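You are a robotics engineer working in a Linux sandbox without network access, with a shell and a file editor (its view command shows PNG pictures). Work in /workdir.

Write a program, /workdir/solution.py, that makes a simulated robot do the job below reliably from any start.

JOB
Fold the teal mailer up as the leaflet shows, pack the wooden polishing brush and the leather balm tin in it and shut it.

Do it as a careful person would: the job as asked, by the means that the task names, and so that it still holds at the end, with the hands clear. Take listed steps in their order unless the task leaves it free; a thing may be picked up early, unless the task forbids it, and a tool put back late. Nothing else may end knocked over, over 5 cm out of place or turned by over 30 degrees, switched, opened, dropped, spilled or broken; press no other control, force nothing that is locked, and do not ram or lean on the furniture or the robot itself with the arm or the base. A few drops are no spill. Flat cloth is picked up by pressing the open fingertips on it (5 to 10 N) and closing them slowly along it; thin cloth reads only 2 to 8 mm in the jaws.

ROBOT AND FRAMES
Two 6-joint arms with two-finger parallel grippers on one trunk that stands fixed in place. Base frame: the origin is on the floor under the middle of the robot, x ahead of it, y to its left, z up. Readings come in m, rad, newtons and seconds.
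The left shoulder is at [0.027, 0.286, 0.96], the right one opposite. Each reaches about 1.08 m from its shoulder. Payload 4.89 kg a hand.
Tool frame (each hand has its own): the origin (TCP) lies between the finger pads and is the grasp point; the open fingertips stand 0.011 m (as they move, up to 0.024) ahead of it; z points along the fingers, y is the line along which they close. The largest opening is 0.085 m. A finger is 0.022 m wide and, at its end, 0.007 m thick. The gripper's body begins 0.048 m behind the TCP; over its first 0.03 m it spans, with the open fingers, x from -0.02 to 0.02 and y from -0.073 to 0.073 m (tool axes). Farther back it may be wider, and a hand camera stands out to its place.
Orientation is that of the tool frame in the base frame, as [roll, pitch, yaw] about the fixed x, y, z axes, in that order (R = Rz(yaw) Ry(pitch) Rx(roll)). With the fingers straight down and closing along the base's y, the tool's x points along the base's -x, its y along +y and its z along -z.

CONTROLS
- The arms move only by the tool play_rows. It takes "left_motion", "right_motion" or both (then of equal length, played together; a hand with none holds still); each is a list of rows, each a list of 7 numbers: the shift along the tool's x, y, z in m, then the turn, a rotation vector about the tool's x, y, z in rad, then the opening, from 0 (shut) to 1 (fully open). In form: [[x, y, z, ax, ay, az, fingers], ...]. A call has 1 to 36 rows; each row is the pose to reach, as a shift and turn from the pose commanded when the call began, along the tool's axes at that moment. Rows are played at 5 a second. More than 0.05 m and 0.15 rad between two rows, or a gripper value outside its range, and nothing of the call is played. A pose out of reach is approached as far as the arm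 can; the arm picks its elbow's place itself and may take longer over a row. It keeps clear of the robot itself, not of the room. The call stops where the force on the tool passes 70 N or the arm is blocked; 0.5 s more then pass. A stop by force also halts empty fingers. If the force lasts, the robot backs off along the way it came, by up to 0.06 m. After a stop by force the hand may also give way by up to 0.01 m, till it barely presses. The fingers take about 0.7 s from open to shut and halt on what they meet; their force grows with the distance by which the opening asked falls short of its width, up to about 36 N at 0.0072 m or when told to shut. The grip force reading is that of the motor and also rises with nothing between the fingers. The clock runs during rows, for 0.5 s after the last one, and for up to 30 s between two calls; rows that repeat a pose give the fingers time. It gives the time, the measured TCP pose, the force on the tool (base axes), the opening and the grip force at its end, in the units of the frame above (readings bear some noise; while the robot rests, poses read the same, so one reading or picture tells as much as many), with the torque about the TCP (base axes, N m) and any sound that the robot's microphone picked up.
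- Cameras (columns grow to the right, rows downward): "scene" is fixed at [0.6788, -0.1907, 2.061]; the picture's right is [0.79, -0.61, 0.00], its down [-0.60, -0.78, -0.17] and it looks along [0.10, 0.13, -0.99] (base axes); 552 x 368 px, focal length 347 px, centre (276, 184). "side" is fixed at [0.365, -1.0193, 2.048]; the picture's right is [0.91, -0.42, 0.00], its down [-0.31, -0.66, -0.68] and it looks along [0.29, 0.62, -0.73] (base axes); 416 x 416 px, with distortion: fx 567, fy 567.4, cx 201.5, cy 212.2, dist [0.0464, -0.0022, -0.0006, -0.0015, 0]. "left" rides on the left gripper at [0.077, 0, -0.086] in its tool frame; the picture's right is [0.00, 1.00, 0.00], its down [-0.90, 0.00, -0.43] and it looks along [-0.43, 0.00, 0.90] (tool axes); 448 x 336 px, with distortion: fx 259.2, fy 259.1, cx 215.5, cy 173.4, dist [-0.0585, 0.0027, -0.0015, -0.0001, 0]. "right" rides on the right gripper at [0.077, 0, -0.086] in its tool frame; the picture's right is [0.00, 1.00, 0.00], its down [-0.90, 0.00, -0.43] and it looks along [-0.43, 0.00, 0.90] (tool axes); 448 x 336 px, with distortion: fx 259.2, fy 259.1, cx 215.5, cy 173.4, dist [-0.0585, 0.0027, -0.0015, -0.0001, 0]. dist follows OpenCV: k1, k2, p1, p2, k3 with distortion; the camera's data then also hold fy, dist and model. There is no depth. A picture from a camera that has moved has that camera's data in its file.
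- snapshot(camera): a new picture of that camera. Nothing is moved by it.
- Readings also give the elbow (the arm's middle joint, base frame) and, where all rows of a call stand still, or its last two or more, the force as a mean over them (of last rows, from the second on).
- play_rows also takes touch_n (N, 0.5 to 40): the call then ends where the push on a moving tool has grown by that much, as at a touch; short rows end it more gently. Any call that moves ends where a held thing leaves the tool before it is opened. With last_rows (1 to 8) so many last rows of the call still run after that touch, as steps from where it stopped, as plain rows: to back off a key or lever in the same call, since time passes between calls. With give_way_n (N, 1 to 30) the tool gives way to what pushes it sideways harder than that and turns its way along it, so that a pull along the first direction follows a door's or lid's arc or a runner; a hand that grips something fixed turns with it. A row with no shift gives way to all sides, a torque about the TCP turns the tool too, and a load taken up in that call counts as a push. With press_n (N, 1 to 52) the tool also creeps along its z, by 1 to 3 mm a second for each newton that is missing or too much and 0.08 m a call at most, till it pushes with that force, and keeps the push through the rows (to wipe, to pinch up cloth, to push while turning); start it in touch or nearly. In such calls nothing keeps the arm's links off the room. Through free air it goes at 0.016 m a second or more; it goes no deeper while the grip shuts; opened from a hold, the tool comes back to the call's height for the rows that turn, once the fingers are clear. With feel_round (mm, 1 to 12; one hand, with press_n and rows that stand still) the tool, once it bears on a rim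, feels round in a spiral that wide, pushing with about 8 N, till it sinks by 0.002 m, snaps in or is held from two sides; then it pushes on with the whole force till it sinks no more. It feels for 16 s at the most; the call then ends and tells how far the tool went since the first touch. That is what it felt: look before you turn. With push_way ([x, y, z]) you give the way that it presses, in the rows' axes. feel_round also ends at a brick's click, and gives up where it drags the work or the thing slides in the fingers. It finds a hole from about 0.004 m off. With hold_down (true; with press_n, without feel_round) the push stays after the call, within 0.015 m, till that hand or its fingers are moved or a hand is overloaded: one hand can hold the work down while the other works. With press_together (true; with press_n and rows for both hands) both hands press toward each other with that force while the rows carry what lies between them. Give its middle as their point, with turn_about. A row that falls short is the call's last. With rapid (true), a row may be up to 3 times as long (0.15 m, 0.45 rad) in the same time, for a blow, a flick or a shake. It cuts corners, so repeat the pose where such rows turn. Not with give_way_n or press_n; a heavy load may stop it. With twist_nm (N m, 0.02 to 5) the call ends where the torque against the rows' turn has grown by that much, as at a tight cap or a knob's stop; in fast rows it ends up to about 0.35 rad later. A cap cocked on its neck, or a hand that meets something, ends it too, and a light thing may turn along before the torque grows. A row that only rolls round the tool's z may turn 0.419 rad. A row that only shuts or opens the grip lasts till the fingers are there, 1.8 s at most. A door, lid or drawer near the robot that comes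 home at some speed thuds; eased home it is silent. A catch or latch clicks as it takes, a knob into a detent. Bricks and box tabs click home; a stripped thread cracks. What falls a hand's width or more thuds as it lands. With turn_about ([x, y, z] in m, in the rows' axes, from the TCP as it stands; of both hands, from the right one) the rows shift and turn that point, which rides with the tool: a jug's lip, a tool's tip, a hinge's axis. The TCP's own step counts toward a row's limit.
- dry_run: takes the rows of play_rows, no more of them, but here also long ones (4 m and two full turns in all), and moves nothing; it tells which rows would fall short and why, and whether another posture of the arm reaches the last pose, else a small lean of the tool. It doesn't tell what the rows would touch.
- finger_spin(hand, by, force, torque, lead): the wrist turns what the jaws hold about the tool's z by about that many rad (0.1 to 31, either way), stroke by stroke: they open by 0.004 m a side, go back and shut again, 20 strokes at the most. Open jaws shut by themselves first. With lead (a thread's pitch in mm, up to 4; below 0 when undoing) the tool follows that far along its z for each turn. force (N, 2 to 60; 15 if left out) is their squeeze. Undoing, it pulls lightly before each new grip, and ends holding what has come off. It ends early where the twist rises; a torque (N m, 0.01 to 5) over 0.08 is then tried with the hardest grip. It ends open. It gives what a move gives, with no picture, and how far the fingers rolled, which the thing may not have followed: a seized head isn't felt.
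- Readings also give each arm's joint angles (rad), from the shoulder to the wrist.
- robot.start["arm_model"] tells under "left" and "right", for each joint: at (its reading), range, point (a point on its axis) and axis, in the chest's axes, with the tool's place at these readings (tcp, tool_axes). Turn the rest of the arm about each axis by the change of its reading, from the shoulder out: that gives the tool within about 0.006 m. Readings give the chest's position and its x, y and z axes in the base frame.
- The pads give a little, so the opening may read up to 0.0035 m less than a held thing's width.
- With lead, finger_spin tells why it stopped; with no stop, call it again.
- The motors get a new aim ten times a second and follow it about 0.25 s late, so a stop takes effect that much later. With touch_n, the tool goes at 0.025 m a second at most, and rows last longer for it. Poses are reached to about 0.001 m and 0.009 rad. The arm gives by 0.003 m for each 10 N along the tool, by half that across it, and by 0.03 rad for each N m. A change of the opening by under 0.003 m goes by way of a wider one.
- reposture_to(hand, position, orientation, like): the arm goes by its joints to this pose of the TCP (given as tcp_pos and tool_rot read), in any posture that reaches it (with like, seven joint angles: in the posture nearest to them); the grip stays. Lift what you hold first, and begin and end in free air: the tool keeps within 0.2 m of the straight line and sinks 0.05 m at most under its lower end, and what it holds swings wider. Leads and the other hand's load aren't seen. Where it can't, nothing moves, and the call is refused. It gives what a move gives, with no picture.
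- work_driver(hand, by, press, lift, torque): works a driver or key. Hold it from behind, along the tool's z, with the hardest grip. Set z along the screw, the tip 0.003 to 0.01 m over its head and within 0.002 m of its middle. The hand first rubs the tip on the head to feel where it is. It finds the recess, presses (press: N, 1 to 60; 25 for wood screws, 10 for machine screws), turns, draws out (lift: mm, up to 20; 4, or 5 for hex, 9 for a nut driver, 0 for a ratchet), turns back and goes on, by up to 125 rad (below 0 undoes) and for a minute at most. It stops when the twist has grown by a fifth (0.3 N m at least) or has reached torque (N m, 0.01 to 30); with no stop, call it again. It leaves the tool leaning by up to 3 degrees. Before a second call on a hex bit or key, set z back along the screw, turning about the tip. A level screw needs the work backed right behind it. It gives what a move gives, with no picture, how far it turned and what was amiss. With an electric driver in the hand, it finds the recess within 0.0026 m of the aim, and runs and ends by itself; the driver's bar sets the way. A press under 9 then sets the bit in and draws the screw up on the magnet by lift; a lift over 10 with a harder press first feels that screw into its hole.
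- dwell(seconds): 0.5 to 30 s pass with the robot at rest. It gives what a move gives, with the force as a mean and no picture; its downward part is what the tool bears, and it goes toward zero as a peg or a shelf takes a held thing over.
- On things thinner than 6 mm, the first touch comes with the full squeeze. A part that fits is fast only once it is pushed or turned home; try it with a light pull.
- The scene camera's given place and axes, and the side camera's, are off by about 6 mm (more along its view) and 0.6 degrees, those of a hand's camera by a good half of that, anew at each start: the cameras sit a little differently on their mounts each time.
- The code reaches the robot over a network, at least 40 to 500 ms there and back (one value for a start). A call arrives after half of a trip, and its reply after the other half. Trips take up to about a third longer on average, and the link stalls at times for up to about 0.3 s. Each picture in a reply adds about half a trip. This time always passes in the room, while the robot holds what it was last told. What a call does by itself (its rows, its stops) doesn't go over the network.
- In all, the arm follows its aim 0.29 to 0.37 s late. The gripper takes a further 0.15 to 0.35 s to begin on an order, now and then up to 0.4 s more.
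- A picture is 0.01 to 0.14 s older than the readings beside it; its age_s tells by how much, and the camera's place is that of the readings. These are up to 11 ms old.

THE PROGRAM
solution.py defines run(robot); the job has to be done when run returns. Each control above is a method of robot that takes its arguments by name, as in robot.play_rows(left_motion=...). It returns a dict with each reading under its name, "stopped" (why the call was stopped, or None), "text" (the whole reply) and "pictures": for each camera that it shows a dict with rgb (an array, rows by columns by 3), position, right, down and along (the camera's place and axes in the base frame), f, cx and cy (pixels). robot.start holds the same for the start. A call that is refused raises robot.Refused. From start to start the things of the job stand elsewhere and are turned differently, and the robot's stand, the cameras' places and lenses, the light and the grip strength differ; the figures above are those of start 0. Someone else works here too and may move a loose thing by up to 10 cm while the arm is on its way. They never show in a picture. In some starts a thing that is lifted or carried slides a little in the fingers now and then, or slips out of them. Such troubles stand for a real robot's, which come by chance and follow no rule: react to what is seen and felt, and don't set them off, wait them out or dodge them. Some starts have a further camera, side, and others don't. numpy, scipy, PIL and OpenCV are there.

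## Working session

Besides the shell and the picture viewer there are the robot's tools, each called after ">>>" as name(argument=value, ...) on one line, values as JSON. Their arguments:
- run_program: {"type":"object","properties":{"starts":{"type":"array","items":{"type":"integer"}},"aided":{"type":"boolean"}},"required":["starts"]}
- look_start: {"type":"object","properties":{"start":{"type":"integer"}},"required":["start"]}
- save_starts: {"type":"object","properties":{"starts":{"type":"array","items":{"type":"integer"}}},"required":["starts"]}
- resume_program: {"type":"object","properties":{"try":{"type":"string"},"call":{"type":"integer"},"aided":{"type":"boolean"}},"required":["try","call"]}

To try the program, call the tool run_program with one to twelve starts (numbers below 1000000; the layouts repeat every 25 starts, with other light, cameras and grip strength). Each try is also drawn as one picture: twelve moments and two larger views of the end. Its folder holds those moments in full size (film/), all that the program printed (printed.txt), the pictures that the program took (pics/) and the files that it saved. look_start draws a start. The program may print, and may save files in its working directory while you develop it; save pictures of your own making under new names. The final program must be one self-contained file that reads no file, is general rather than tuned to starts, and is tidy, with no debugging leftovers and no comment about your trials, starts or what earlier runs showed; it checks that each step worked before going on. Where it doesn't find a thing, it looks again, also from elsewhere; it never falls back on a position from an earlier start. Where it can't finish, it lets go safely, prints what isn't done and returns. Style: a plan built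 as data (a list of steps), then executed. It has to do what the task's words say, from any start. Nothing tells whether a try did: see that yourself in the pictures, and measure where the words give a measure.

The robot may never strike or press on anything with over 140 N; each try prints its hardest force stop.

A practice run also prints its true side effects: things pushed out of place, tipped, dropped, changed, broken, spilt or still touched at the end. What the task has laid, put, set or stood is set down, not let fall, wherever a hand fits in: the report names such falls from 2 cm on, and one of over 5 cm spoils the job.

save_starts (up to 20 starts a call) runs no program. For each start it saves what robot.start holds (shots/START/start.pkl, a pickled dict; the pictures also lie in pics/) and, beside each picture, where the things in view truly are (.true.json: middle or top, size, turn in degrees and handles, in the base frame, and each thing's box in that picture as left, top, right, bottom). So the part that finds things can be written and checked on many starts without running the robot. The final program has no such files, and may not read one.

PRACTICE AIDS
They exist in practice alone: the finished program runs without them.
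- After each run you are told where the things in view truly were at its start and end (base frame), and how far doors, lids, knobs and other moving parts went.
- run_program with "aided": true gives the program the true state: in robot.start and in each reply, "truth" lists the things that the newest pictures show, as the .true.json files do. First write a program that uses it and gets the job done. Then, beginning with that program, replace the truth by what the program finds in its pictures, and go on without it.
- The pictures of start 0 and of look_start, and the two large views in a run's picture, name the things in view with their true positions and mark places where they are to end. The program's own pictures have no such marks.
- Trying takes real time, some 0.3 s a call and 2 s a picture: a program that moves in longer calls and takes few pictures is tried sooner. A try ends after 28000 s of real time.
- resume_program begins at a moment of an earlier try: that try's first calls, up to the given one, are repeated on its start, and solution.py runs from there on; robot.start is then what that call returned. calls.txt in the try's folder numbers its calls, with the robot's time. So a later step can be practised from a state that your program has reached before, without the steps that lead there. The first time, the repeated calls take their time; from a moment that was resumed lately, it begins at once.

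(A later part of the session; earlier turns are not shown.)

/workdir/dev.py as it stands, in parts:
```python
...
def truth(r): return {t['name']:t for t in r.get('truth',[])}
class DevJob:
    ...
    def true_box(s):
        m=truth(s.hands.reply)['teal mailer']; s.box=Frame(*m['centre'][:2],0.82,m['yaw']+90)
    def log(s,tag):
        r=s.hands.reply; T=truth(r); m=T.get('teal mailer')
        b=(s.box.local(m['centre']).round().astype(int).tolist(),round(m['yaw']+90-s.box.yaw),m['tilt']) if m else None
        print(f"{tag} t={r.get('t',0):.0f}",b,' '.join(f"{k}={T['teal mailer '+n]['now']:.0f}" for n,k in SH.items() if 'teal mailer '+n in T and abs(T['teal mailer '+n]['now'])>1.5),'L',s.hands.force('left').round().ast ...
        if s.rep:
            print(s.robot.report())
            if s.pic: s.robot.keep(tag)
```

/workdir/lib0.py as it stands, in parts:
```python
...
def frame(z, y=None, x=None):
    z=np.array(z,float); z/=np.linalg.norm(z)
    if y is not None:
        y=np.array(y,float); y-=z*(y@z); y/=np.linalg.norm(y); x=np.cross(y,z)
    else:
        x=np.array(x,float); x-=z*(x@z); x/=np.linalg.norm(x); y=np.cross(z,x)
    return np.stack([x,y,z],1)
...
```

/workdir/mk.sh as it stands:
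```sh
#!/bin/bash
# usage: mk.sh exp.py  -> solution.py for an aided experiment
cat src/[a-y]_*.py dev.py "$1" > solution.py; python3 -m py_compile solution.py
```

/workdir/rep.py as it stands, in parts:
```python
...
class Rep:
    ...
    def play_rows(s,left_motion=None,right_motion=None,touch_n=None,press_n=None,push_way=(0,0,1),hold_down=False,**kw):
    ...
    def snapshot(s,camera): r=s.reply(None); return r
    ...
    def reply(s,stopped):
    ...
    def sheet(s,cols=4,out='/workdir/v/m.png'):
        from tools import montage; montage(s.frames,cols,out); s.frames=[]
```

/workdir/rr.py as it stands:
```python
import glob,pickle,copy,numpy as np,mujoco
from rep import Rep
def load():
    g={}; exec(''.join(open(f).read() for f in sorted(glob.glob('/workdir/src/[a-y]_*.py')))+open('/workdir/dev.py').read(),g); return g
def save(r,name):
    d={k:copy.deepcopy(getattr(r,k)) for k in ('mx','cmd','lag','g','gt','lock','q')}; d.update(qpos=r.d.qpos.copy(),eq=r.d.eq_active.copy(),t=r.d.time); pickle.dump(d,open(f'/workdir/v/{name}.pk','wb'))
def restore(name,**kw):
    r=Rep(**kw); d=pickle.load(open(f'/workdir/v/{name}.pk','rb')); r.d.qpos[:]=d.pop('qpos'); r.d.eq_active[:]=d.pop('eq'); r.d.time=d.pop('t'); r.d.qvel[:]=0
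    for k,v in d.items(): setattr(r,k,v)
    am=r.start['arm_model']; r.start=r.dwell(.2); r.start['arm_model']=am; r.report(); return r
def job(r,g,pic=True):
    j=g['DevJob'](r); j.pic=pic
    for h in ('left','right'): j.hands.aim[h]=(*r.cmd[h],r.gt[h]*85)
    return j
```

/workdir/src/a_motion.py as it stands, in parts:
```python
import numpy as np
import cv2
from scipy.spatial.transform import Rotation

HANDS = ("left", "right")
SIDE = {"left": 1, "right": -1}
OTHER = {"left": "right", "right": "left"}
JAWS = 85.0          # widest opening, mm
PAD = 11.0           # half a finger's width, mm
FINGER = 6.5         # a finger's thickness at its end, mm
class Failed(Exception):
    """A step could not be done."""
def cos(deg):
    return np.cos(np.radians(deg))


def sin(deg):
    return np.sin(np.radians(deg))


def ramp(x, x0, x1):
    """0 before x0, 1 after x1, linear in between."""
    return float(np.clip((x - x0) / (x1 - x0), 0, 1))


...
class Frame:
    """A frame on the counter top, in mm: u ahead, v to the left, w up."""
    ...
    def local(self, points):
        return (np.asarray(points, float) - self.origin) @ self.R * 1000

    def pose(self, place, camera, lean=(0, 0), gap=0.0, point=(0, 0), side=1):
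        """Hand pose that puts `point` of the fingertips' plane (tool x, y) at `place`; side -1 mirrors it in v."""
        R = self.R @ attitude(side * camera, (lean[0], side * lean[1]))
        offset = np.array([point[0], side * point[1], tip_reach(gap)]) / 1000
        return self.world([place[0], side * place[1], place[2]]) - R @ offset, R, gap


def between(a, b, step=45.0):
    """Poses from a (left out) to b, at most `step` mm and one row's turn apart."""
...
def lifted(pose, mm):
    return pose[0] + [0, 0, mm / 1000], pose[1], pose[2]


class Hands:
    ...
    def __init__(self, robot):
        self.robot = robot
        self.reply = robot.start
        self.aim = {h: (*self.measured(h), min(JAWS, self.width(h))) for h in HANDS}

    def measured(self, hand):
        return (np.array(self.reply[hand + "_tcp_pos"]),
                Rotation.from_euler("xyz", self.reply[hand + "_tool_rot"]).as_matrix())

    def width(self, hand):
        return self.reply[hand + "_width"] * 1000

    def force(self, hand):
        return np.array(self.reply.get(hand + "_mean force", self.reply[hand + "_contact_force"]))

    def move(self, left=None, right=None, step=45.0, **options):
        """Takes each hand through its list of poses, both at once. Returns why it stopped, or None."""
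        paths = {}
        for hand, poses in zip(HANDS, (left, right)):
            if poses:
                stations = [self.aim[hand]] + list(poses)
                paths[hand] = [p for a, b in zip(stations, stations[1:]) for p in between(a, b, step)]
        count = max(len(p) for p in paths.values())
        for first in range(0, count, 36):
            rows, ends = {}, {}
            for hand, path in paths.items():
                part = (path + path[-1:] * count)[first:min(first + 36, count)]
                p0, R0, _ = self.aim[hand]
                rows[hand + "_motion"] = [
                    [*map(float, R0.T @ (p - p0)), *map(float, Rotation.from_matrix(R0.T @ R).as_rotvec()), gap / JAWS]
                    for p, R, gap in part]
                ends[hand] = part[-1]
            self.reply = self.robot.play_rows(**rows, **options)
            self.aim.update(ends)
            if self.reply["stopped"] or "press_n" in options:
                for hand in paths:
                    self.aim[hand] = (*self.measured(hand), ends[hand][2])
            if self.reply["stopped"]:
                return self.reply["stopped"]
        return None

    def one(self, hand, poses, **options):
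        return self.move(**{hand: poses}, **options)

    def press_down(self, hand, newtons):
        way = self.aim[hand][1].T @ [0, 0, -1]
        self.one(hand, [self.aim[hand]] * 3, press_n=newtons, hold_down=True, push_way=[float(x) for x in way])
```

View /workdir/v/m.png

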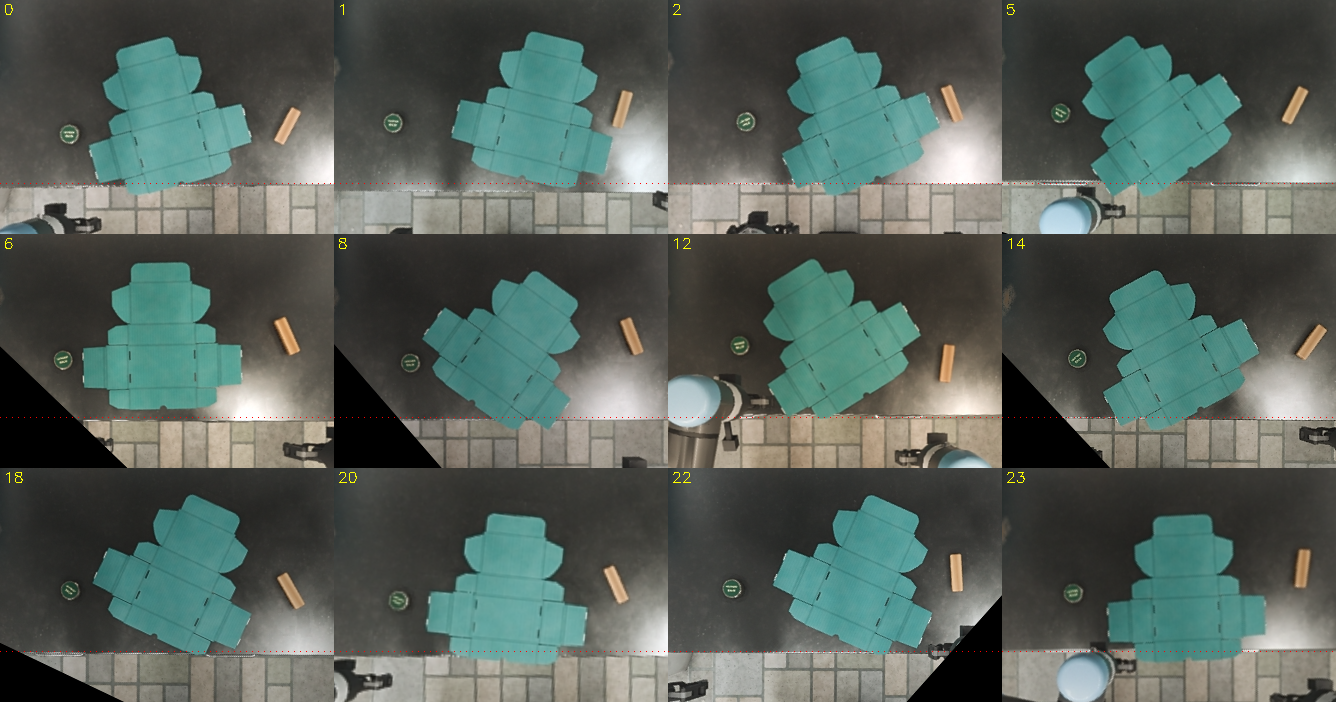

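```bash
cd /workdir; python3 - <<'E'
s=open('src/a_motion.py').read()
s=s.replace('''    def press_down(self, hand, newtons):
        way = self.aim[hand][1].T @ [0, 0, -1]
        self.one(hand, [self.aim[hand]] * 3, press_n=newtons, hold_down=True, push_way=[float(x) for x in way])
''','''    def press_down(self, hand, newtons):
        way = self.aim[hand][1].T @ [0, 0, -1]
        self.one(hand, [self.aim[hand]] * 3, press_n=newtons, hold_down=True, push_way=[float(x) for x in way])

    def feel(self, hand, goal, step=0.8, newtons=2.5):
        """Creeps toward goal. True if the hand met something on the way."""
        return self.one(hand, [goal], step=step, touch_n=newtons) is not None
''')
open('src/a_motion.py','w').write(s)
E
cat > src/c_fold.py <<'E'


# The mailer's dimensions in its own frame (mm): creases and free edges.
HALF_DEPTH, HALF_WIDTH, HEIGHT, CARD = 63.5, 103.3, 63.0, 3.0
EAR_CREASE, WING_CREASE, SIDE_LENGTH, WALL_TOP = 100.0, 91.5, 130.0, 6.7
LID, FLAP = 123.8, 57.2
WALL_REST = 70.0     # where an overfolded wall springs back to, degrees


def swing(angle, radius, behind=0.0):
    """A point `radius` from a crease and `behind` a panel that is folded by `angle`: (outward, up)."""
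    return radius * cos(angle) + behind * sin(angle), radius * sin(angle) - behind * cos(angle)


def edge_arc(angle, length, squeeze, slide):
    """Where a fingertip must be (outward of the crease, up) to swing a panel up by its free edge.

    It presses the edge toward the crease ever more, and later slides `slide` mm down behind it."""
    out, up = swing(angle, length - 1.0 - squeeze * ramp(angle, 0, 35))
    return out, up - slide * ramp(angle, 45, 85) - 0.3


def hold(job, hand, approach, place, camera, lean, gap=60.0, point=(0, 0)):
    """Presses the mailer down with two fingertips, while the other hand goes through `approach`."""
    def at(above):
        return job.box.pose((place[0], place[1], place[2] + above), camera, lean, gap, point, SIDE[hand])
    job.hands.move(**{hand: [at(115 - place[2]), at(10), at(0.5)], OTHER[hand]: approach})
    job.hands.press_down(hand, 30)
    return [at(115 - place[2])]


def raise_back_wall(job):
    box, hands = job.box, job.hands

    def at(out, up, v=116, lean=3):
        return box.pose((HALF_DEPTH + out, v, up), 90, (lean, 0), 20, (0, 10))

    def edge(out, up, v=116):
        return box.pose((HALF_DEPTH + out, v, up), 90, (0, 0), 60, (0, 30))
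    leave = hold(job, "right", [edge(182, 60), edge(182, 8), edge(178, -0.3)], (-36, 10, CARD), 180, (-60, 0), point=(PAD, 0))
    job.log('held')
    if not hands.feel("left", edge(167, -0.3)):
        raise Failed("the lid's edge was not felt")
    p, R = hands.measured("left")
    length = box.local(p)[0] + 30 - HALF_DEPTH
    job.log(f'felt {length:.1f}')
    hands.one("left", [edge(*edge_arc(a, length, 5, 22)) for a in (0, 1.5, 3, 6, 10, 15, 22, 30)])
    job.log('30')
    hands.one("left", [edge(*edge_arc(a, length, 5, 22)) for a in (40, 50, 60, 70, 80, 90)])
    job.log('90')
    hands.one("left", [edge(*swing(a, r, 1.5), v) for a, r, v in ((105, 140, 105), (120, 125, 90), (130, 115, 80), (138, 110, 80))])
    job.log('138')
    hands.one("left", [edge(*swing(a, r, 1.5), v) for a, r, v in ((115, 130, 100), (95, 150, 116), (75, 160, 116), (60, 165, 130), (60, 165, 230))])
    job.log('rel')
    hands.move(right=leave)
E
cat > t1.py <<'E'
from rr import *
g=load(); r=Rep(box=(0.665,-0.02,0),muf=.6,mut=.5); j=job(r,g); r.views=[(-.1,.6,.25)]
g['raise_back_wall'](j); j.log('end'); save(r,'A'); r.sheet()
E
time python3 t1.py
```

```text
held t=4 ([0, 0, 1], 0, 0)  L [0, 0, 9] R [5, 0, 30] 
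   contacts left pad>left lid wing:9, right pad>base:32 | gap 178 
felt 177.7 t=5 ([0, 0, 1], 0, 0)  L [0, 0, 1] R [4, 0, 30] the force on the tool changed by as much as was asked
   contacts right pad>base:30, left pad>left lid wing:9 | gap 210 
30 t=8 ([-1, 0, 1], 0, 0)  L [0, 0, 0] R [2, 0, 29] 
   contacts right pad>base:30, left pad>left lid wing:7 | gap 210 
90 t=9 ([-1, 0, 1], 0, 0)  L [0, 0, 0] R [1, 0, 29] 
   contacts right pad>base:29 | gap 152 
138 t=11 ([-1, 0, 1], 0, 0)  L [0, 0, 0] R [1, 0, 28] 
   contacts right pad>base:29 | gap 38 
rel t=13 ([-1, 0, 1], 0, 0)  L [0, 0, 0] R [0, 0, 28] 
   contacts right pad>base:29 | gap 53 
end t=15 ([-1, 0, 2], 0, 0)  L [0, 0, 0] R [0, 0, 0] 
   contacts right pad>base:19 | gap 215 
real	0m10.757s
user	0m10.559s
sys	0m0.148s
```

```bash
cd /workdir; python3 - <<'E'
s=open('src/c_fold.py').read()
s=s.replace('''    def at(out, up, v=116, lean=3):
        return box.pose((HALF_DEPTH + out, v, up), 90, (lean, 0), 20, (0, 10))

''','').replace("90, (0, 0), 60, (0, 30))","90, (5, 0), 60, (0, 30))").replace('''    p, R = hands.measured("left")
    length = box.local(p)[0] + 30 - HALF_DEPTH
''','''    length = 167 + box.local(hands.measured("left")[0])[0] - box.local(edge(167, -0.3)[0])[0]
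''')
open('src/c_fold.py','w').write(s)
E
time python3 t1.py
```

```text
held t=5 ([0, 0, 1], 0, 0)  L [1, 0, 2] R [5, 0, 30] 
   contacts left pad>table:2, right pad>base:32 | gap 158 left stretched
felt 174.5 t=7 ([0, 0, 1], 0, 0)  L [1, 0, 0] R [3, 0, 29] the force on the tool changed by as much as was asked
   contacts left pad>table:3, right pad>base:30, left pad>left lid wing:2 | gap 215 
30 t=9 ([-1, 0, 1], 0, 0) B=12 Lid=26 lw=3 L [4, 2, 1] R [0, 0, 28] 
   contacts left pad>table:1, right pad>base:29, left pad>left lid wing:10 | gap 215 
90 t=11 ([-1, 0, 1], 0, 0) B=2 Lid=13 L [0, 0, 0] R [0, 0, 28] 
   contacts right pad>base:29, left pad>left lid wing:5 | gap 153 
138 t=12 ([-1, 0, 1], 0, 0) B=2 Lid=13 L [0, 0, 0] R [0, 0, 28] 
   contacts right pad>base:28 | gap 41 
rel t=15 ([-1, 0, 1], 0, 0) B=2 Lid=13 L [0, 0, 0] R [0, 0, 28] 
   contacts right pad>base:28 | gap 48 
end t=16 ([-1, 0, 2], 0, 0) B=2 Lid=13 L [0, 0, 0] R [0, 0, 0] 
   contacts right pad>base:25 | gap 221 
real	0m6.792s
user	0m6.857s
sys	0m0.112s
```

```bash
cd /workdir; python3 - <<'E'
s=open('src/c_fold.py').read()
i=s.index('def hold(')
s=s[:i]+'''def hold(job, hand, approach, place, camera, lean, gap=60.0, point=(0, 0), high=110):
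    """Presses the mailer down with two fingertips, while the other hand goes through `approach`.

    Returns the way out."""
    def at(above):
        return job.box.pose((place[0], place[1], place[2] + above), camera, lean, gap, point, SIDE[hand])
    job.hands.move(**{hand: [at(high), at(10), at(0.5)], OTHER[hand]: approach})
    job.hands.press_down(hand, 30)
    return [at(high)]


def raise_back_wall(job):
    """Tips the sheet over the counter's edge to get a finger under the lid, then swings lid and wall over."""
    box, hands = job.box, job.hands
    grip = dict(camera=180, lean=(-60, 0), point=(PAD, 0))

    def tipper(w):
        return box.pose((-108, 0, w), gap=60, **grip)

    def peg(out, up, v=125):
        return box.pose((HALF_DEPTH + out, v, up), -90, (0, 60))
    hands.move(left=[peg(130, 70, 175), peg(130, 12, 175)], right=[tipper(60), tipper(12)])
    hands.move(right=[tipper(-6)], step=6)
    job.log('tipped')
    hands.move(left=[peg(130, 12)], step=20)
    job.log('in')
    hands.move(right=[tipper(15)], step=7)
    leave = hold(job, "right", None, (-36, 0, CARD), high=15, **grip)
    job.log('held')
    hands.one("left", [peg(*swing(a, 135, 14)) for a in (20, 30, 40, 50, 60, 70, 80, 90)])
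    job.log('90')
    hands.one("left", [peg(*swing(a, r, 12), v) for a, r, v in ((102, 130, 120), (114, 120, 105), (126, 110, 90), (134, 105, 80), (140, 105, 80))])
    job.log('138')
    hands.one("left", [peg(*swing(a, 125, 14), v) for a, v in ((125, 105), (110, 125), (95, 125), (80, 125), (68, 125), (62, 135), (62, 220))])
    job.log('rel')
    hands.move(right=leave)
'''
open('src/c_fold.py','w').write(s)
E
time python3 t1.py
```

```text
tipped t=5 ([-1, 0, 7], 0, 5) F=-6 B=-2 L [0, 0, 0] R [0, 0, 2] 
   contacts right pad>front wall:2 | gap 245 
in t=6 ([-2, -7, 5], -3, 3) F=-8 B=-4 Lid=-2 lw=-2 L [1, 1, 0] R [-1, 0, 3] 
   contacts right pad>front wall:3, left pad>left lid wing:2 | gap 290 
held t=11 ([-1, -7, 1], -3, 0)  L [0, 0, 0] R [5, 0, 30] 
   contacts right pad>front wall:3, left pad>left lid wing:1, right pad>base:32 | gap 235 
90 t=13 ([-1, -7, 1], -3, 0)  L [0, 0, 0] R [3, 0, 29] 
   contacts right pad>base:30 | gap 182 
138 t=14 ([-1, -7, 1], -3, 0)  L [0, 0, 0] R [2, 0, 29] 
   contacts right pad>base:29 | gap 69 
rel t=17 ([-2, -7, 1], -3, 0)  L [0, 0, 0] R [1, 0, 29] 
   contacts right pad>base:29 | gap 89 
end t=18 ([-1, -7, 2], -3, 0)  L [0, 0, 0] R [0, 0, 0] 
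   contacts right pad>base:25 | gap 263 
real	0m8.731s
user	0m8.592s
sys	0m0.152s
```

View /workdir/v/m.png

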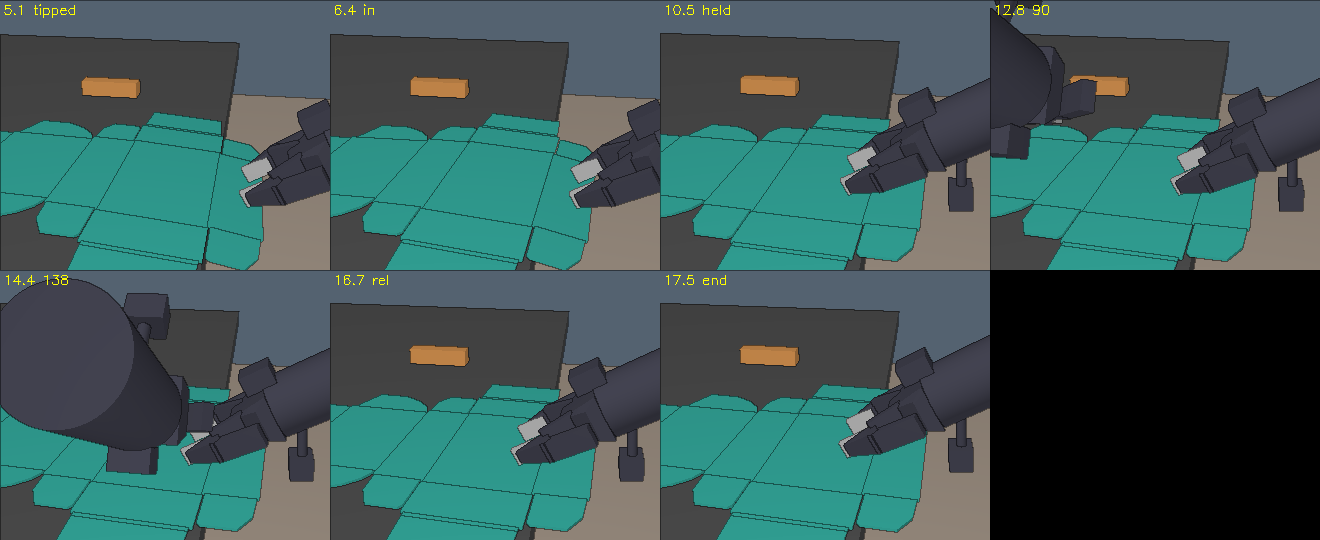

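```bash
cd /workdir; python3 - <<'E'
s=open('src/c_fold.py').read()
s=s.replace("peg(130, 70, 175), peg(130, 12, 175)","peg(140, 70, 175), peg(140, 12, 175)").replace("tipper(-6)], step=6","tipper(-15)], step=7").replace("peg(130, 12)], step=20","peg(140, 12, 132)], step=20")
s=s.replace("peg(*swing(a, 135, 14)) for a in (20,","peg(*swing(a, 140, 14)) for a in (20,")
s+='''

def raise_front_wall(job):
    """Hooks a finger under the overhanging front wall and swings it over."""
    box, hands = job.box, job.hands

    def at(out, up):
        return box.pose((-HALF_DEPTH - out, 40, up), 180, (-45, 0), 0, (-PAD, 0), side=-1)
    leave = hold(job, "left", [at(100, 60), at(90, -25)], (24, 40, CARD), 180, (0, 15))
    job.log('held')
    hands.one("right", [at(45, -25)] + [at(*swing(a, 46, b)) for a, b in
                                       ((0, 18), (20, 10), (40, 3), (60, 1.5), (80, 1.5), (100, 1.5), (115, 1.5), (128, 1.5), (136, 1.5), (136, 1.5))])
    job.log('136')
    hands.one("right", [at(*swing(a, 46, 1.5)) for a in (110, 85, 60)] + [at(60, 50), at(60, 110)])
    job.log('rel')
    return leave


def flap_path(job, side, crease, root, way, tilt, height, reach, last, lean):
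    """Fingertip poses that swing a side flap of an upright panel round to `last` degrees and back.

    The panel rises from `root` (u, w) at `tilt` degrees; `way` is 1 at the back of the box, -1 at its front."""
    def at(angle, radius, rise=0.0):
        out, inward = swing(angle, radius, 1.5 + 11 * abs(cos(angle)) + 6.5 * sin(angle))
        u, w = swing(tilt, height, -inward)
        return job.box.pose((way * (root[0] + u), crease + out, root[1] + w + rise), 180, lean, side=side)
    stroke = [at(a, reach) for a in (-12, 15, 45, 75, 100, 125, last - 10, last, last)]
    back = [at(a, reach) for a in (last - 30, last - 60)] + [at(70, reach + 6), at(60, reach + 30, 20)]
    return [at(-15, reach + 40, 70), at(-15, reach + 40)], stroke + back


def fold_ear(job, hand, way):
    entry, stroke = flap_path(job, SIDE[hand], EAR_CREASE, (HALF_DEPTH, CARD / 2), way, WALL_REST, 17, 42, 160, (0, 28))
    job.hands.one(hand, entry + stroke[:9])
    job.log('ear')
    job.hands.one(hand, stroke[9:] + [lifted(stroke[-1], 60)])
    job.log('rel')
'''
open('src/c_fold.py','w').write(s)
E
cat > t1.py <<'E'
from rr import *
g=load(); r=Rep(box=(0.665,-0.02,0),muf=.6,mut=.5); j=job(r,g); r.views=[(-.3,.6,.35)]
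g['raise_back_wall'](j); j.log('end'); save(r,'A'); r.sheet()
E
time python3 t1.py
```

```text
tipped t=5 ([-4, 0, 18], 0, 15) F=-7 B=-3 Lid=-2 L [0, 0, 0] R [0, 0, 2] 
   contacts right pad>front wall:2 | gap 249 
in t=6 ([-4, 0, 19], 0, 16) F=-7 B=-3 L [0, 0, 0] R [-1, 0, 2] 
   contacts right pad>front wall:2 | gap 304 
held t=11 ([-1, 0, 1], 0, 0) B=8 Lid=4 lw=8 L [0, 1, -1] R [5, 0, 30] 
   contacts right pad>front wall:2, left foll>left lid wing:1, right pad>base:32 | gap 247 
90 t=13 ([-2, 0, 1], 0, 0) B=75 Lid=8 lw=36 L [1, 2, -1] R [2, 0, 29] 
   contacts right pad>base:30, left foll>left lid wing:3, left pad>left lid wing:1 | gap 184 
138 t=15 ([-2, -1, 1], 0, 0) B=136 Lid=11 lw=18 L [1, 1, 1] R [1, -1, 29] 
   contacts right pad>base:29, left foll>left lid wing:5, left pad>left lid wing:3, left pad>lid:10 | gap 69 
rel t=17 ([-2, 0, 1], 0, 0) B=67 Lid=3 lw=18 L [0, 0, 0] R [1, 0, 28] 
   contacts right pad>base:29, left pad>lid:2, left pad>left lid wing:3, left foll>left lid wing:2 | gap 89 
end t=18 ([-2, 0, 2], 0, 0) B=67 Lid=3 lw=18 L [0, 0, 0] R [0, 0, 0] 
   contacts right pad>base:25 | gap 264 
real	0m6.250s
user	0m6.360s
sys	0m0.060s
```

```bash
cd /workdir; cat > t2.py <<'E'
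from rr import *
g=load(); r=restore('A',muf=.6,mut=.5); j=job(r,g); r.views=[(-.5,-.3,.45)]
j.hands.move(right=[j.box.pose((-140,0,110),180,(-45,0))], left=[j.box.pose((0,200,130),180,(0,15),60)])
leave=g['raise_front_wall'](j)
g['fold_ear'](j,'right',-1); g['fold_ear'](j,'right',1)
j.hands.move(left=leave); j.log('end'); save(r,'B'); r.sheet()
E
time python3 t2.py
```

```text
held t=24 ([0, 0, 1], 0, 0) B=67 Lid=3 lw=18 L [0, -2, 30] R [0, 0, 0] 
   contacts left pad>base:30 | gap 150 
136 t=27 ([1, 0, 1], 0, 0) F=134 B=67 Lid=3 lw=18 L [1, -1, 30] R [-3, 0, 3] 
   contacts left pad>base:31, right pad>front wall:5 | gap 37 
rel t=29 ([1, 0, 1], 0, 0) F=69 B=67 Lid=3 lw=18 L [0, 0, 30] R [0, 0, 0] 
   contacts left pad>base:30, right pad>front wall:4 | gap 38 
ear t=33 ([1, 0, 1], 0, 0) F=64 B=67 Lid=3 rfe=156 lw=18 L [0, 0, 29] R [1, -1, 1] 
   contacts left pad>base:30, right foll>right front ear:2, right pad>right front ear:2 | gap 61 
rel t=35 ([1, 0, 1], 0, 0) F=69 B=67 Lid=3 rfe=81 lw=18 L [0, 0, 30] R [0, 0, 0] 
   contacts left pad>base:29, right pad>right front ear:2, right foll>right front ear:1 | gap 66 
ear t=39 ([1, 0, 1], 0, 0) F=69 B=62 Lid=3 rfe=81 rbe=151 lw=18 rw=12 L [0, 1, 29] R [-1, -1, 1] 
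   contacts left pad>base:30, right coup>right lid wing:2, right foll>right back ear:2, left block>lid:1, right block>right lid wing:11, right pad>right back ear:2 | gap 40 
rel t=41 ([1, 0, 1], 0, 0) F=69 B=67 Lid=3 rfe=81 rbe=79 lw=18 rw=12 L [0, 0, 29] R [0, 0, 0] 
   contacts left pad>base:29, right pad>right back ear:2, right foll>right back ear:1 | gap 43 
end t=42 ([1, 0, 2], 0, 0) F=69 B=67 Lid=3 rfe=81 rbe=79 lw=18 rw=12 L [0, 0, 0] R [0, 0, 0] 
   contacts left pad>base:25 | gap 119 
real	0m8.097s
user	0m8.202s
sys	0m0.071s
```

```bash
cd /workdir; python3 - <<'E'
s=open('src/c_fold.py').read()
s=s.replace("root[1] + w + rise), 180, lean, side=side)","root[1] + w + rise), 180,\n                            (-22 * ramp(angle, 15, 110) * (way > 0), lean), side=side)").replace("160, (0, 28))","160, 33)")
s+='''

def roll_side_wall(job, hand):
    """Swings the side wall up by its edge, rolls its inner half over the ears and pinches the tabs home."""
    box, hands, side = job.box, job.hands, SIDE[hand]
    gap, top = 44, HEIGHT + CARD

    def edge(out, up):
        return box.pose((0, HALF_WIDTH + out, up), 90, (0, 0), gap, (-PAD, 0), side)

    def turned(camera):
        share = (camera - 90) / 90
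        return box.pose((-(gap / 2 + 3) + share * 13, 60, top), camera, (0, 0), gap, (0, -(gap / 2 + 3)), side)

    def astride(opening, w):
        return box.pose((-12, HALF_WIDTH + 3, w), 180, (0, 0), opening, (0, opening / 2), side)
    leave = hold(job, OTHER[hand], [edge(145, 70), edge(145, 8), edge(138, -0.3)], (-10, 32, CARD), 90, (-8, 15))
    job.log('held')
    if not hands.feel(hand, edge(124, -0.3)):
        raise Failed("the side wall's edge was not felt")
    length = 124 + side * (box.local(hands.measured(hand)[0]) - box.local(edge(124, -0.3)[0]))[1]
    job.log(f'felt {length:.1f}')
    hands.one(hand, [edge(length + d, up) for d, up in ((-1, -0.3), (-1.5, 3), (-3, 9), (-6, 18), (-11, 29), (-18, 41), (-28, 53))])
    job.log('30')
    hands.one(hand, [edge(*p) for p in ((88, 60), (70, 68), (50, 80), (28, 92), (6, 98))])
    job.log('60')
    hands.one(hand, [edge(*p) for p in ((-15, 98), (-32, 90), (-44, 78), (-50, top))])
    job.log('flat')
    hands.one(hand, [turned(c) for c in (112, 135, 158, 180)])
    job.log('turned')
    hands.one(hand, [astride(gap, top - 10), astride(gap, top - 22), astride(gap, top - 34)])
    job.log('down')
    for g, w in ((34, 26), (24, 24), (14, 24)):
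        hands.one(hand, [astride(g, w)] * 3)
        job.log(f'pinch {g}')
    p, R, _ = hands.aim[hand]
    hands.one(hand, [(p, R, 0)] * 3)
    job.log('shut')
    hands.one(hand, [(p, R, 22)] * 2 + [lifted((p, R, 22), 80)])
    job.log('rel')
    return leave
'''
open('src/c_fold.py','w').write(s)
E
python3 t2.py | tail -6;  cat > t3.py <<'E'
from rr import *
g=load(); r=restore('B',muf=.6,mut=.5); j=job(r,g); r.views=[(-.6,.1,.35)]
j.hands.move(left=[j.box.pose((-40,220,120),180,(0,30))])
leave=g['hold'](j,'right',None,(-10,32,3),90,(-8,15))
j.pic=False
g['fold_ear'](j,'left',-1); g['fold_ear'](j,'left',1)
j.hands.move(right=leave); save(r,'C'); j.pic=True
leave=g['roll_side_wall'](j,'left')
j.hands.move(right=leave); j.log('end'); save(r,'D'); r.sheet()
E
time python3 t3.py
```

```text
ear t=39 ([1, 0, 1], 1, 0) F=69 B=64 Lid=3 rfe=81 rbe=147 lw=18 rw=8 L [0, 1, 29] R [0, -1, 1] 
   contacts left pad>base:30, right coup>right lid wing:10, right foll>right back ear:2, left block>lid:1, right pad>right back ear:2 | gap 44 
rel t=41 ([1, 0, 1], 1, 0) F=69 B=67 Lid=3 rfe=81 rbe=77 lw=18 rw=8 L [0, 0, 29] R [0, 0, 0] 
   contacts left pad>base:29, right pad>right back ear:1, right foll>right back ear:0 | gap 48 
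end t=42 ([1, 0, 2], 1, 0) F=69 B=67 Lid=3 rfe=81 rbe=77 lw=18 rw=8 L [0, 0, 0] R [0, 0, 0] 
   contacts left pad>base:25 | gap 128 
ear t=52 ([0, 0, 1], 0, 0) F=64 B=67 Lid=3 lfe=153 rfe=81 rbe=77 lw=18 rw=8 L [1, 1, 1] R [0, 0, 30] 
   contacts right pad>base:30, right coup>front wall:3, left foll>left front ear:2, left pad>left front ear:2 | gap 77 
rel t=54 ([0, 0, 1], 0, 0) F=70 B=67 Lid=3 lfe=80 rfe=81 rbe=77 lw=18 rw=8 L [0, 0, 0] R [0, 0, 30] 
   contacts right pad>base:30, left pad>left front ear:1, left foll>left front ear:1 | gap 87 
ear t=57 ([0, -1, 1], 0, 0) F=70 B=61 Lid=3 lfe=80 rfe=81 lbe=148 rbe=77 lw=53 rw=8 L [-1, 0, 1] R [0, 0, 30] 
   contacts right pad>base:30, left foll>left back ear:2, left coup>left lid wing:4, left pad>left back ear:3 | gap 80 
rel t=59 ([0, -1, 1], 0, 0) F=70 B=67 Lid=3 lfe=80 rfe=81 lbe=77 rbe=77 lw=53 rw=8 L [0, 0, 0] R [0, 0, 29] 
   contacts right pad>base:30, left pad>left back ear:1, left foll>left back ear:1 | gap 83 
held t=65 ([0, -1, 1], 0, 0) F=70 B=67 Lid=3 lfe=80 rfe=81 lbe=77 rbe=77 lw=53 rw=8 L [0, 1, 1] R [-1, -1, 30] 
   contacts right pad>base:49, left pad>table:1 | gap 159 
felt 129.2 t=68 ([0, -1, 1], 0, 0) F=70 B=67 Lid=3 lfe=80 rfe=81 lbe=77 rbe=77 lw=53 rw=8 L [0, 0, 0] R [0, 0, 30] the force on the tool changed by as much as was asked
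   contacts left pad>table:2, right pad>base:31, left pad>left inner wall:3 | gap 232 
30 t=70 ([0, -2, 1], 0, 0) F=70 B=67 Lid=3 lfe=80 rfe=81 lbe=77 rbe=77 lo=2 lt=23 li=31 lw=53 rw=8 L [0, 4, 2] R [0, -2, 30] 
   contacts left pad>table:1, right pad>base:31, left pad>left inner wall:20 | gap 211 
60 t=72 ([0, -2, 1], 0, 0) F=70 B=67 Lid=3 lfe=80 rfe=81 lbe=77 rbe=77 lo=49 lt=43 li=37 lw=53 rw=8 L [0, 1, 1] R [0, -1, 30] 
   contacts right pad>base:30, left pad>left inner wall:4 | gap 129 
flat t=74 ([0, -2, 1], 0, 0) F=69 B=67 Lid=3 lfe=96 rfe=81 lbe=98 rbe=77 lo=83 lt=31 li=67 lw=53 rw=8 L [0, -3, 16] R [0, 0, 30] 
   contacts right pad>base:30, left pad>left inner wall:16 | gap 68 
turned t=75 ([0, -2, 1], 0, 0) F=71 B=69 Lid=3 lfe=88 rfe=81 lbe=91 rbe=77 lo=79 lt=31 li=69 lw=53 rw=8 L [-2, -2, 15] R [0, 0, 30] 
   contacts right pad>base:31, left pad>left inner wall:20 | gap 44 
down t=76 ([0, -2, 1], 0, 0) F=71 B=71 Lid=3 lfe=90 rfe=81 lbe=93 rbe=77 lo=79 lt=35 li=65 lw=53 rw=8 L [0, -1, 8] R [2, 1, 30] force
   contacts right pad>base:30, left pad>left inner wall:68, right coup>front wall:2, right foll>front wall:1 | gap 43 
pinch 34 t=77 ([0, -1, 1], 0, 0) F=72 B=72 Lid=3 lfe=92 rfe=81 lbe=94 rbe=77 lo=80 lt=37 li=63 lw=53 rw=8 L [0, 0, 11] R [2, 1, 30] force
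   contacts right pad>base:29, right foll>front wall:3, right coup>front wall:3, left pad>left inner wall:67 | gap 44 
pinch 24 t=78 ([0, -1, 1], 0, 0) F=72 B=73 Lid=3 lfe=91 rfe=81 lbe=93 rbe=77 lo=80 lt=39 li=62 lw=53 rw=8 L [0, 0, 8] R [2, 0, 30] force
   contacts right pad>base:29, right foll>front wall:4, right coup>front wall:2, left pad>left inner wall:66 | gap 45 
pinch 14 t=79 ([0, -1, 1], 0, 0) F=73 B=74 Lid=3 lfe=85 rfe=81 lbe=87 rbe=77 lo=76 lt=39 li=63 lw=53 rw=8 L [0, 0, 9] R [3, 0, 30] force
   contacts right pad>base:29, right foll>front wall:5, right coup>front wall:2, left pad>left inner wall:74 | gap 49 
shut t=80 ([0, -1, 1], 0, 0) F=73 B=74 Lid=3 lfe=84 rfe=81 lbe=84 rbe=77 lo=74 lt=40 li=63 lw=53 rw=8 L [0, 0, 9] R [3, 0, 30] 
   contacts right pad>base:29, right foll>front wall:5, left pad>left inner wall:10 | gap 52 
rel t=82 ([-1, -1, 1], 0, 0) F=70 B=67 Lid=3 lfe=80 rfe=81 lbe=77 rbe=77 lo=40 lt=23 li=34 lw=53 rw=8 L [0, 0, 0] R [1, 0, 31] 
   contacts right pad>base:31, right foll>front wall:4, left pad>left inner wall:9 | gap 52 
end t=83 ([0, -1, 1], 0, 0) F=70 B=67 Lid=3 lfe=80 rfe=81 lbe=77 rbe=77 lo=40 lt=23 li=34 lw=53 rw=8 L [0, 0, 0] R [0, 0, 0] 
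   contacts right pad>base:26 | gap 52 
real	0m15.282s
user	0m15.374s
sys	0m0.081s
```

View /workdir/v/m.png

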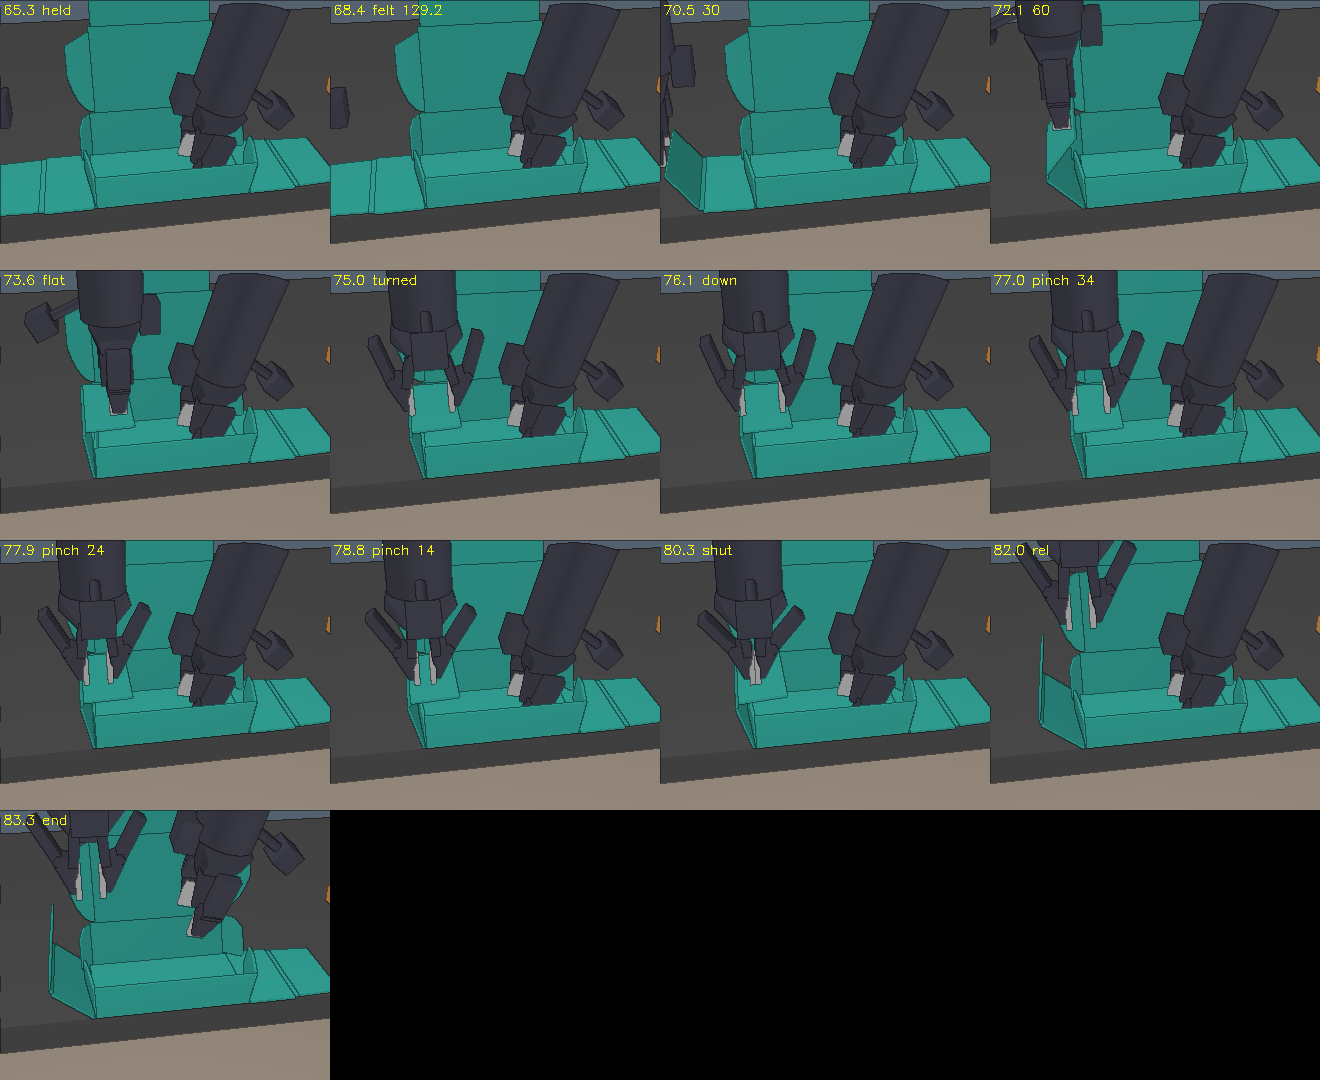

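```bash
cd /workdir; python3 - <<'E'
s=open('src/c_fold.py').read()
s=s.replace("(-22 * ramp(angle, 15, 110) * (way > 0), lean), side=side)","(-22 * ramp(angle, 15, 110) * (way > 0), lean + 14 * ramp(angle, 90, 20) * (way > 0)), side=side)").replace("160, 33)","160, 31)")
s=s.replace("(-12, 15, 45,","(-18, 15, 45,").replace("at(-15, reach + 40, 70), at(-15, reach + 40)","at(-12, reach + 45, 70), at(-12, reach + 45)")
s=s.replace("(-10, 32, CARD), 90, (-8, 15))","(-4, 32, CARD), 90, (-4, 15), 50)")
s=s.replace('''def raise_back_wall(job):''','''def square_up(job, route):
    """Cages the sheet between two fingertips in opposite inner corners and slides it along the route."""
    box, hands = job.box, job.hands
    rear = "left" if route[-1].yaw > box.yaw else "right"

    def at(frame, hand, du, dv, w):
        way = 1 if hand == rear else -1
        return frame.pose((way * (66 + du), 161 + dv, w), 180, (-10 * (way > 0), 0), 0, (way * PAD, -FINGER), SIDE[hand])

    def both(stations, **options):
        hands.move(**{h: [at(f, h, *place) for f, *place in stations] for h in HANDS}, **options)
    both([(box, 9, 9, 70), (box, 9, 9, 8)])
    both([(box, 9, 9, 0), (box, 9, 0, 0), (box, 0, 0, 0)], step=5)
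    job.log('caged')
    frames = [box] + route
    steps = [a.toward(b, k / n) for a, b in zip(frames, frames[1:]) for n in [a.steps(b)] for k in range(1, n + 1)]
    both([(f, 0, 0, 0) for f in steps + steps[-1:]])
    job.box = route[-1]
    job.log('slid')
    both([(job.box, 4, 4, 0), (job.box, 5, 5, 15), (job.box, 5, 5, 80)])


def raise_back_wall(job):''')
open('src/c_fold.py','w').write(s)
s=open('src/a_motion.py').read()
s=s.replace('''    def pose(self, place''','''    def toward(self, other, share):
        return Frame(*(self.origin + (other.origin - self.origin) * share), self.yaw + (other.yaw - self.yaw) * share)

    def steps(self, other):
        return int(np.linalg.norm(other.origin - self.origin) / 0.012 + abs(other.yaw - self.yaw) / 4) + 1

    def pose(self, place''')
open('src/a_motion.py','w').write(s)
E
cat > t0.py <<'E'
from rr import *
g=load()
for b in ((0.763,-0.035,32),(0.751,0.015,-36),(0.747,-0.087,1),(0.759,0.015,-1)):
    r=Rep(box=(b[0],b[1],np.radians(b[2])),tin=(.8,.4),muf=.6,mut=.5); j=job(r,g,False)
    g['square_up'](j,[g['Frame'](0.665,-0.02,.82,0)]); j.log('end')
E
python3 t0.py; sed -i 's/(-10,32,3),90,(-8,15))/(-4,32,3),90,(-4,15),50)/' t3.py; python3 t2.py | tail -6; python3 t3.py | head -8
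```

```text
caged t=5 ([0, 0, 1], 0, 0)  L [0, 0, 0] R [0, 0, 0] 
   contacts  | gap 187 
slid t=9 ([2, 0, 2], -1, 0)  L [0, 0, 0] R [0, 0, 0] 
   contacts right pad>right outer wall:1, left pad>table:2, right pad>table:15, left pad>left front ear:0 | gap 214 
end t=11 ([2, 0, 2], -1, 0)  L [0, 0, 0] R [0, 0, 0] 
   contacts  | gap 232 
caged t=5 ([0, 0, 1], 0, 0)  L [0, 0, 0] R [0, 0, 0] 
   contacts  | gap 173 
slid t=9 ([0, 1, 2], 0, 0)  L [0, 0, 0] R [0, 0, 0] 
   contacts left pad>left outer wall:2, right pad>right outer wall:1, left pad>left back ear:1, left pad>table:13 | gap 212 
end t=11 ([0, 1, 2], 0, 0)  L [0, 0, 0] R [0, 0, 0] 
   contacts  | gap 232 
caged t=5 ([0, 0, 1], 0, 0)  L [0, 0, 0] R [0, 0, 0] 
   contacts  | gap 232 
slid t=7 ([3, 0, 2], -1, 0)  L [0, 0, 0] R [0, 0, 0] 
   contacts right pad>right back ear:1, right pad>right outer wall:1, right pad>table:8, left pad>left front ear:0, left pad>table:6 | gap 232 
end t=9 ([3, 0, 2], -1, 0)  L [0, 0, 0] R [0, 0, 0] 
   contacts  | gap 232 
caged t=5 ([0, 0, 1], 0, 0)  L [0, 0, 0] R [0, 0, 0] 
   contacts  | gap 232 
slid t=7 ([3, 0, 2], 1, 0)  L [0, 0, 0] R [0, 0, 0] 
   contacts left pad>left outer wall:2, right pad>right front ear:1, left pad>left back ear:1, left pad>table:9 | gap 232 
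end t=9 ([3, 0, 2], 1, 0)  L [0, 0, 0] R [0, 0, 0] 
   contacts  | gap 232 
ear t=40 ([1, 0, 1], 0, 0) F=69 B=63 Lid=3 rfe=81 rbe=148 lw=18 L [0, 0, 29] R [-1, -1, 1] 
   contacts left pad>base:30, right foll>right back ear:2, left block>lid:1, right pad>right back ear:2 | gap 41 
rel t=41 ([1, 0, 1], 0, 0) F=69 B=67 Lid=3 rfe=81 rbe=77 lw=18 L [0, 0, 30] R [0, 0, 0] 
   contacts left pad>base:29, right pad>right back ear:2, right foll>right back ear:1 | gap 45 
end t=43 ([1, 0, 2], 0, 0) F=69 B=67 Lid=3 rfe=81 rbe=77 lw=18 L [0, 0, 0] R [0, 0, 0] 
   contacts left pad>base:26 | gap 134 
ear t=53 ([0, 0, 1], 0, 0) F=64 B=67 Lid=3 lfe=154 rfe=81 rbe=77 lw=18 L [1, 1, 1] R [0, 0, 29] 
   contacts right pad>base:30, left foll>left front ear:2, right coup>front wall:1, left pad>left front ear:2 | gap 77 
rel t=55 ([0, 0, 1], 0, 0) F=70 B=67 Lid=3 lfe=80 rfe=81 rbe=77 lw=18 L [0, 0, 0] R [0, 0, 29] 
   contacts right pad>base:29, left pad>left front ear:1, left foll>left front ear:0 | gap 86 
ear t=59 ([0, 0, 1], 0, 0) F=70 B=62 Lid=3 lfe=80 rfe=81 lbe=149 rbe=77 lw=18 L [-1, 1, 1] R [0, 0, 29] 
   contacts right pad>base:29, left foll>left back ear:2, left pad>left back ear:2 | gap 75 
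rel t=61 ([0, 0, 1], 0, 0) F=70 B=67 Lid=3 lfe=80 rfe=81 lbe=78 rbe=77 lw=18 L [0, 0, 0] R [0, 0, 29] 
   contacts right pad>base:29, left pad>left back ear:2 | gap 78 
```

```bash
cd /workdir; python3 - <<'E'
s=open('src/a_motion.py').read()
a=s.index("    def move(self"); b=s.index("    def one(self")
s=s[:a]+'''    def move(self, left=None, right=None, step=45.0, **options):
        """Takes each hand through its list of poses, both at once. Returns why it stopped, or None."""
        paths = {}
        for hand, poses in zip(HANDS, (left, right)):
            if poses:
                stations = [self.aim[hand]] + list(poses)
                paths[hand] = [p for a, b in zip(stations, stations[1:]) for p in between(a, b, step)]
        count = max(len(p) for p in paths.values())
        paths = {hand: (path + path[-1:] * count)[:count] for hand, path in paths.items()}
        for first in range(0, count, 36):
            stopped = self.play({hand: path[first:first + 36] for hand, path in paths.items()}, options)
            if stopped and "left the tool" in stopped and not self.carrying:
                row = first + int(re.search(r"row (\\d+)", stopped).group(1))
                return self.move(**{hand: path[row - 1:] for hand, path in paths.items()}, step=step, **options)
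            if stopped:
                return stopped
        return None

    def play(self, paths, options):
        rows = {}
        for hand, path in paths.items():
            p0, R0, _ = self.aim[hand]
            rows[hand + "_motion"] = [
                [*map(float, R0.T @ (p - p0)), *map(float, Rotation.from_matrix(R0.T @ R).as_rotvec()), gap / JAWS]
                for p, R, gap in path]
        self.reply = self.robot.play_rows(**rows, **options)
        for hand, path in paths.items():
            astray = self.reply["stopped"] or "press_n" in options
            self.aim[hand] = (*self.measured(hand), path[-1][2]) if astray else path[-1]
        return self.reply["stopped"]

'''+s[b:]
s=s.replace("        self.reply = robot.start\n","        self.reply = robot.start\n        self.carrying = False\n").replace("import numpy as np\nimport cv2\n","import re\n\nimport cv2\nimport numpy as np\n")
open('src/a_motion.py','w').write(s)
s=open('src/c_fold.py').read()
s=s.replace("(box, 9, 9, 0), (box, 9, 0, 0), (box, 0, 0, 0)","(box, 9, 9, 0.3), (box, 9, 0, 0.3), (box, 0, 0, 0.3)").replace("(f, 0, 0, 0)","(f, 0, 0, 0.3)").replace("(job.box, 4, 4, 0)","(job.box, 4, 4, 0.3)")
open('src/c_fold.py','w').write(s)
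s=open('dev.py').read()
s=s.replace("r=s.hands.reply; T=truth(r); m=T.get('teal mailer')","r=s.hands.reply; T=truth(r)\n        if not s.rep and tag.endswith('!'):\n            for c in ('scene','side'):\n                try: T.update(truth(s.robot.snapshot(camera=c)))\n                except s.robot.Refused: pass\n        m=T.get('teal mailer'); s.T=T")
s=s.replace("m=truth(s.hands.reply)['teal mailer'];","m=truth(s.hands.reply).get('teal mailer') or truth(s.robot.snapshot(camera='scene'))['teal mailer'];")
s=s.replace("s.hands.force('left')","s.hands.force('left')").replace("(r['stopped'] or '')[:60]","f\"w {s.hands.width('left'):.0f} {s.hands.width('right'):.0f}\",(r['stopped'] or '')[:60]")
open('dev.py','w').write(s)
E
cat > e1.py <<'E'

def run(robot):
    j=DevJob(robot); H=j.hands
    square_up(j,[Frame(0.665,-0.025,.82,0)]); j.log('sq!'); j.true_box()
    H.move(right=[j.box.pose((-140,-120,110),180,(-45,0),60)])
    raise_back_wall(j); j.log('back!'); j.true_box()
    H.move(right=[j.box.pose((-140,0,110),180,(-45,0))], left=[j.box.pose((0,200,130),180,(0,15),60)])
    leave=raise_front_wall(j)
    fold_ear(j,'right',-1); fold_ear(j,'right',1); j.log('rears!')
    H.move(left=leave+[j.box.pose((-40,220,120),180,(0,30))]); j.true_box()
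    H.move(right=[j.box.pose((-20,140,130),90,(0,15),50,side=-1)])
    leave=hold(j,'right',None,(-4,32,3),90,(-4,15),50)
    fold_ear(j,'left',-1); fold_ear(j,'left',1); j.log('lears!')
    H.move(right=leave); j.true_box()
    leave=roll_side_wall(j,'left'); j.log('side!')
    H.move(right=leave)
E
./mk.sh e1.py
```

```text
(no output)
```

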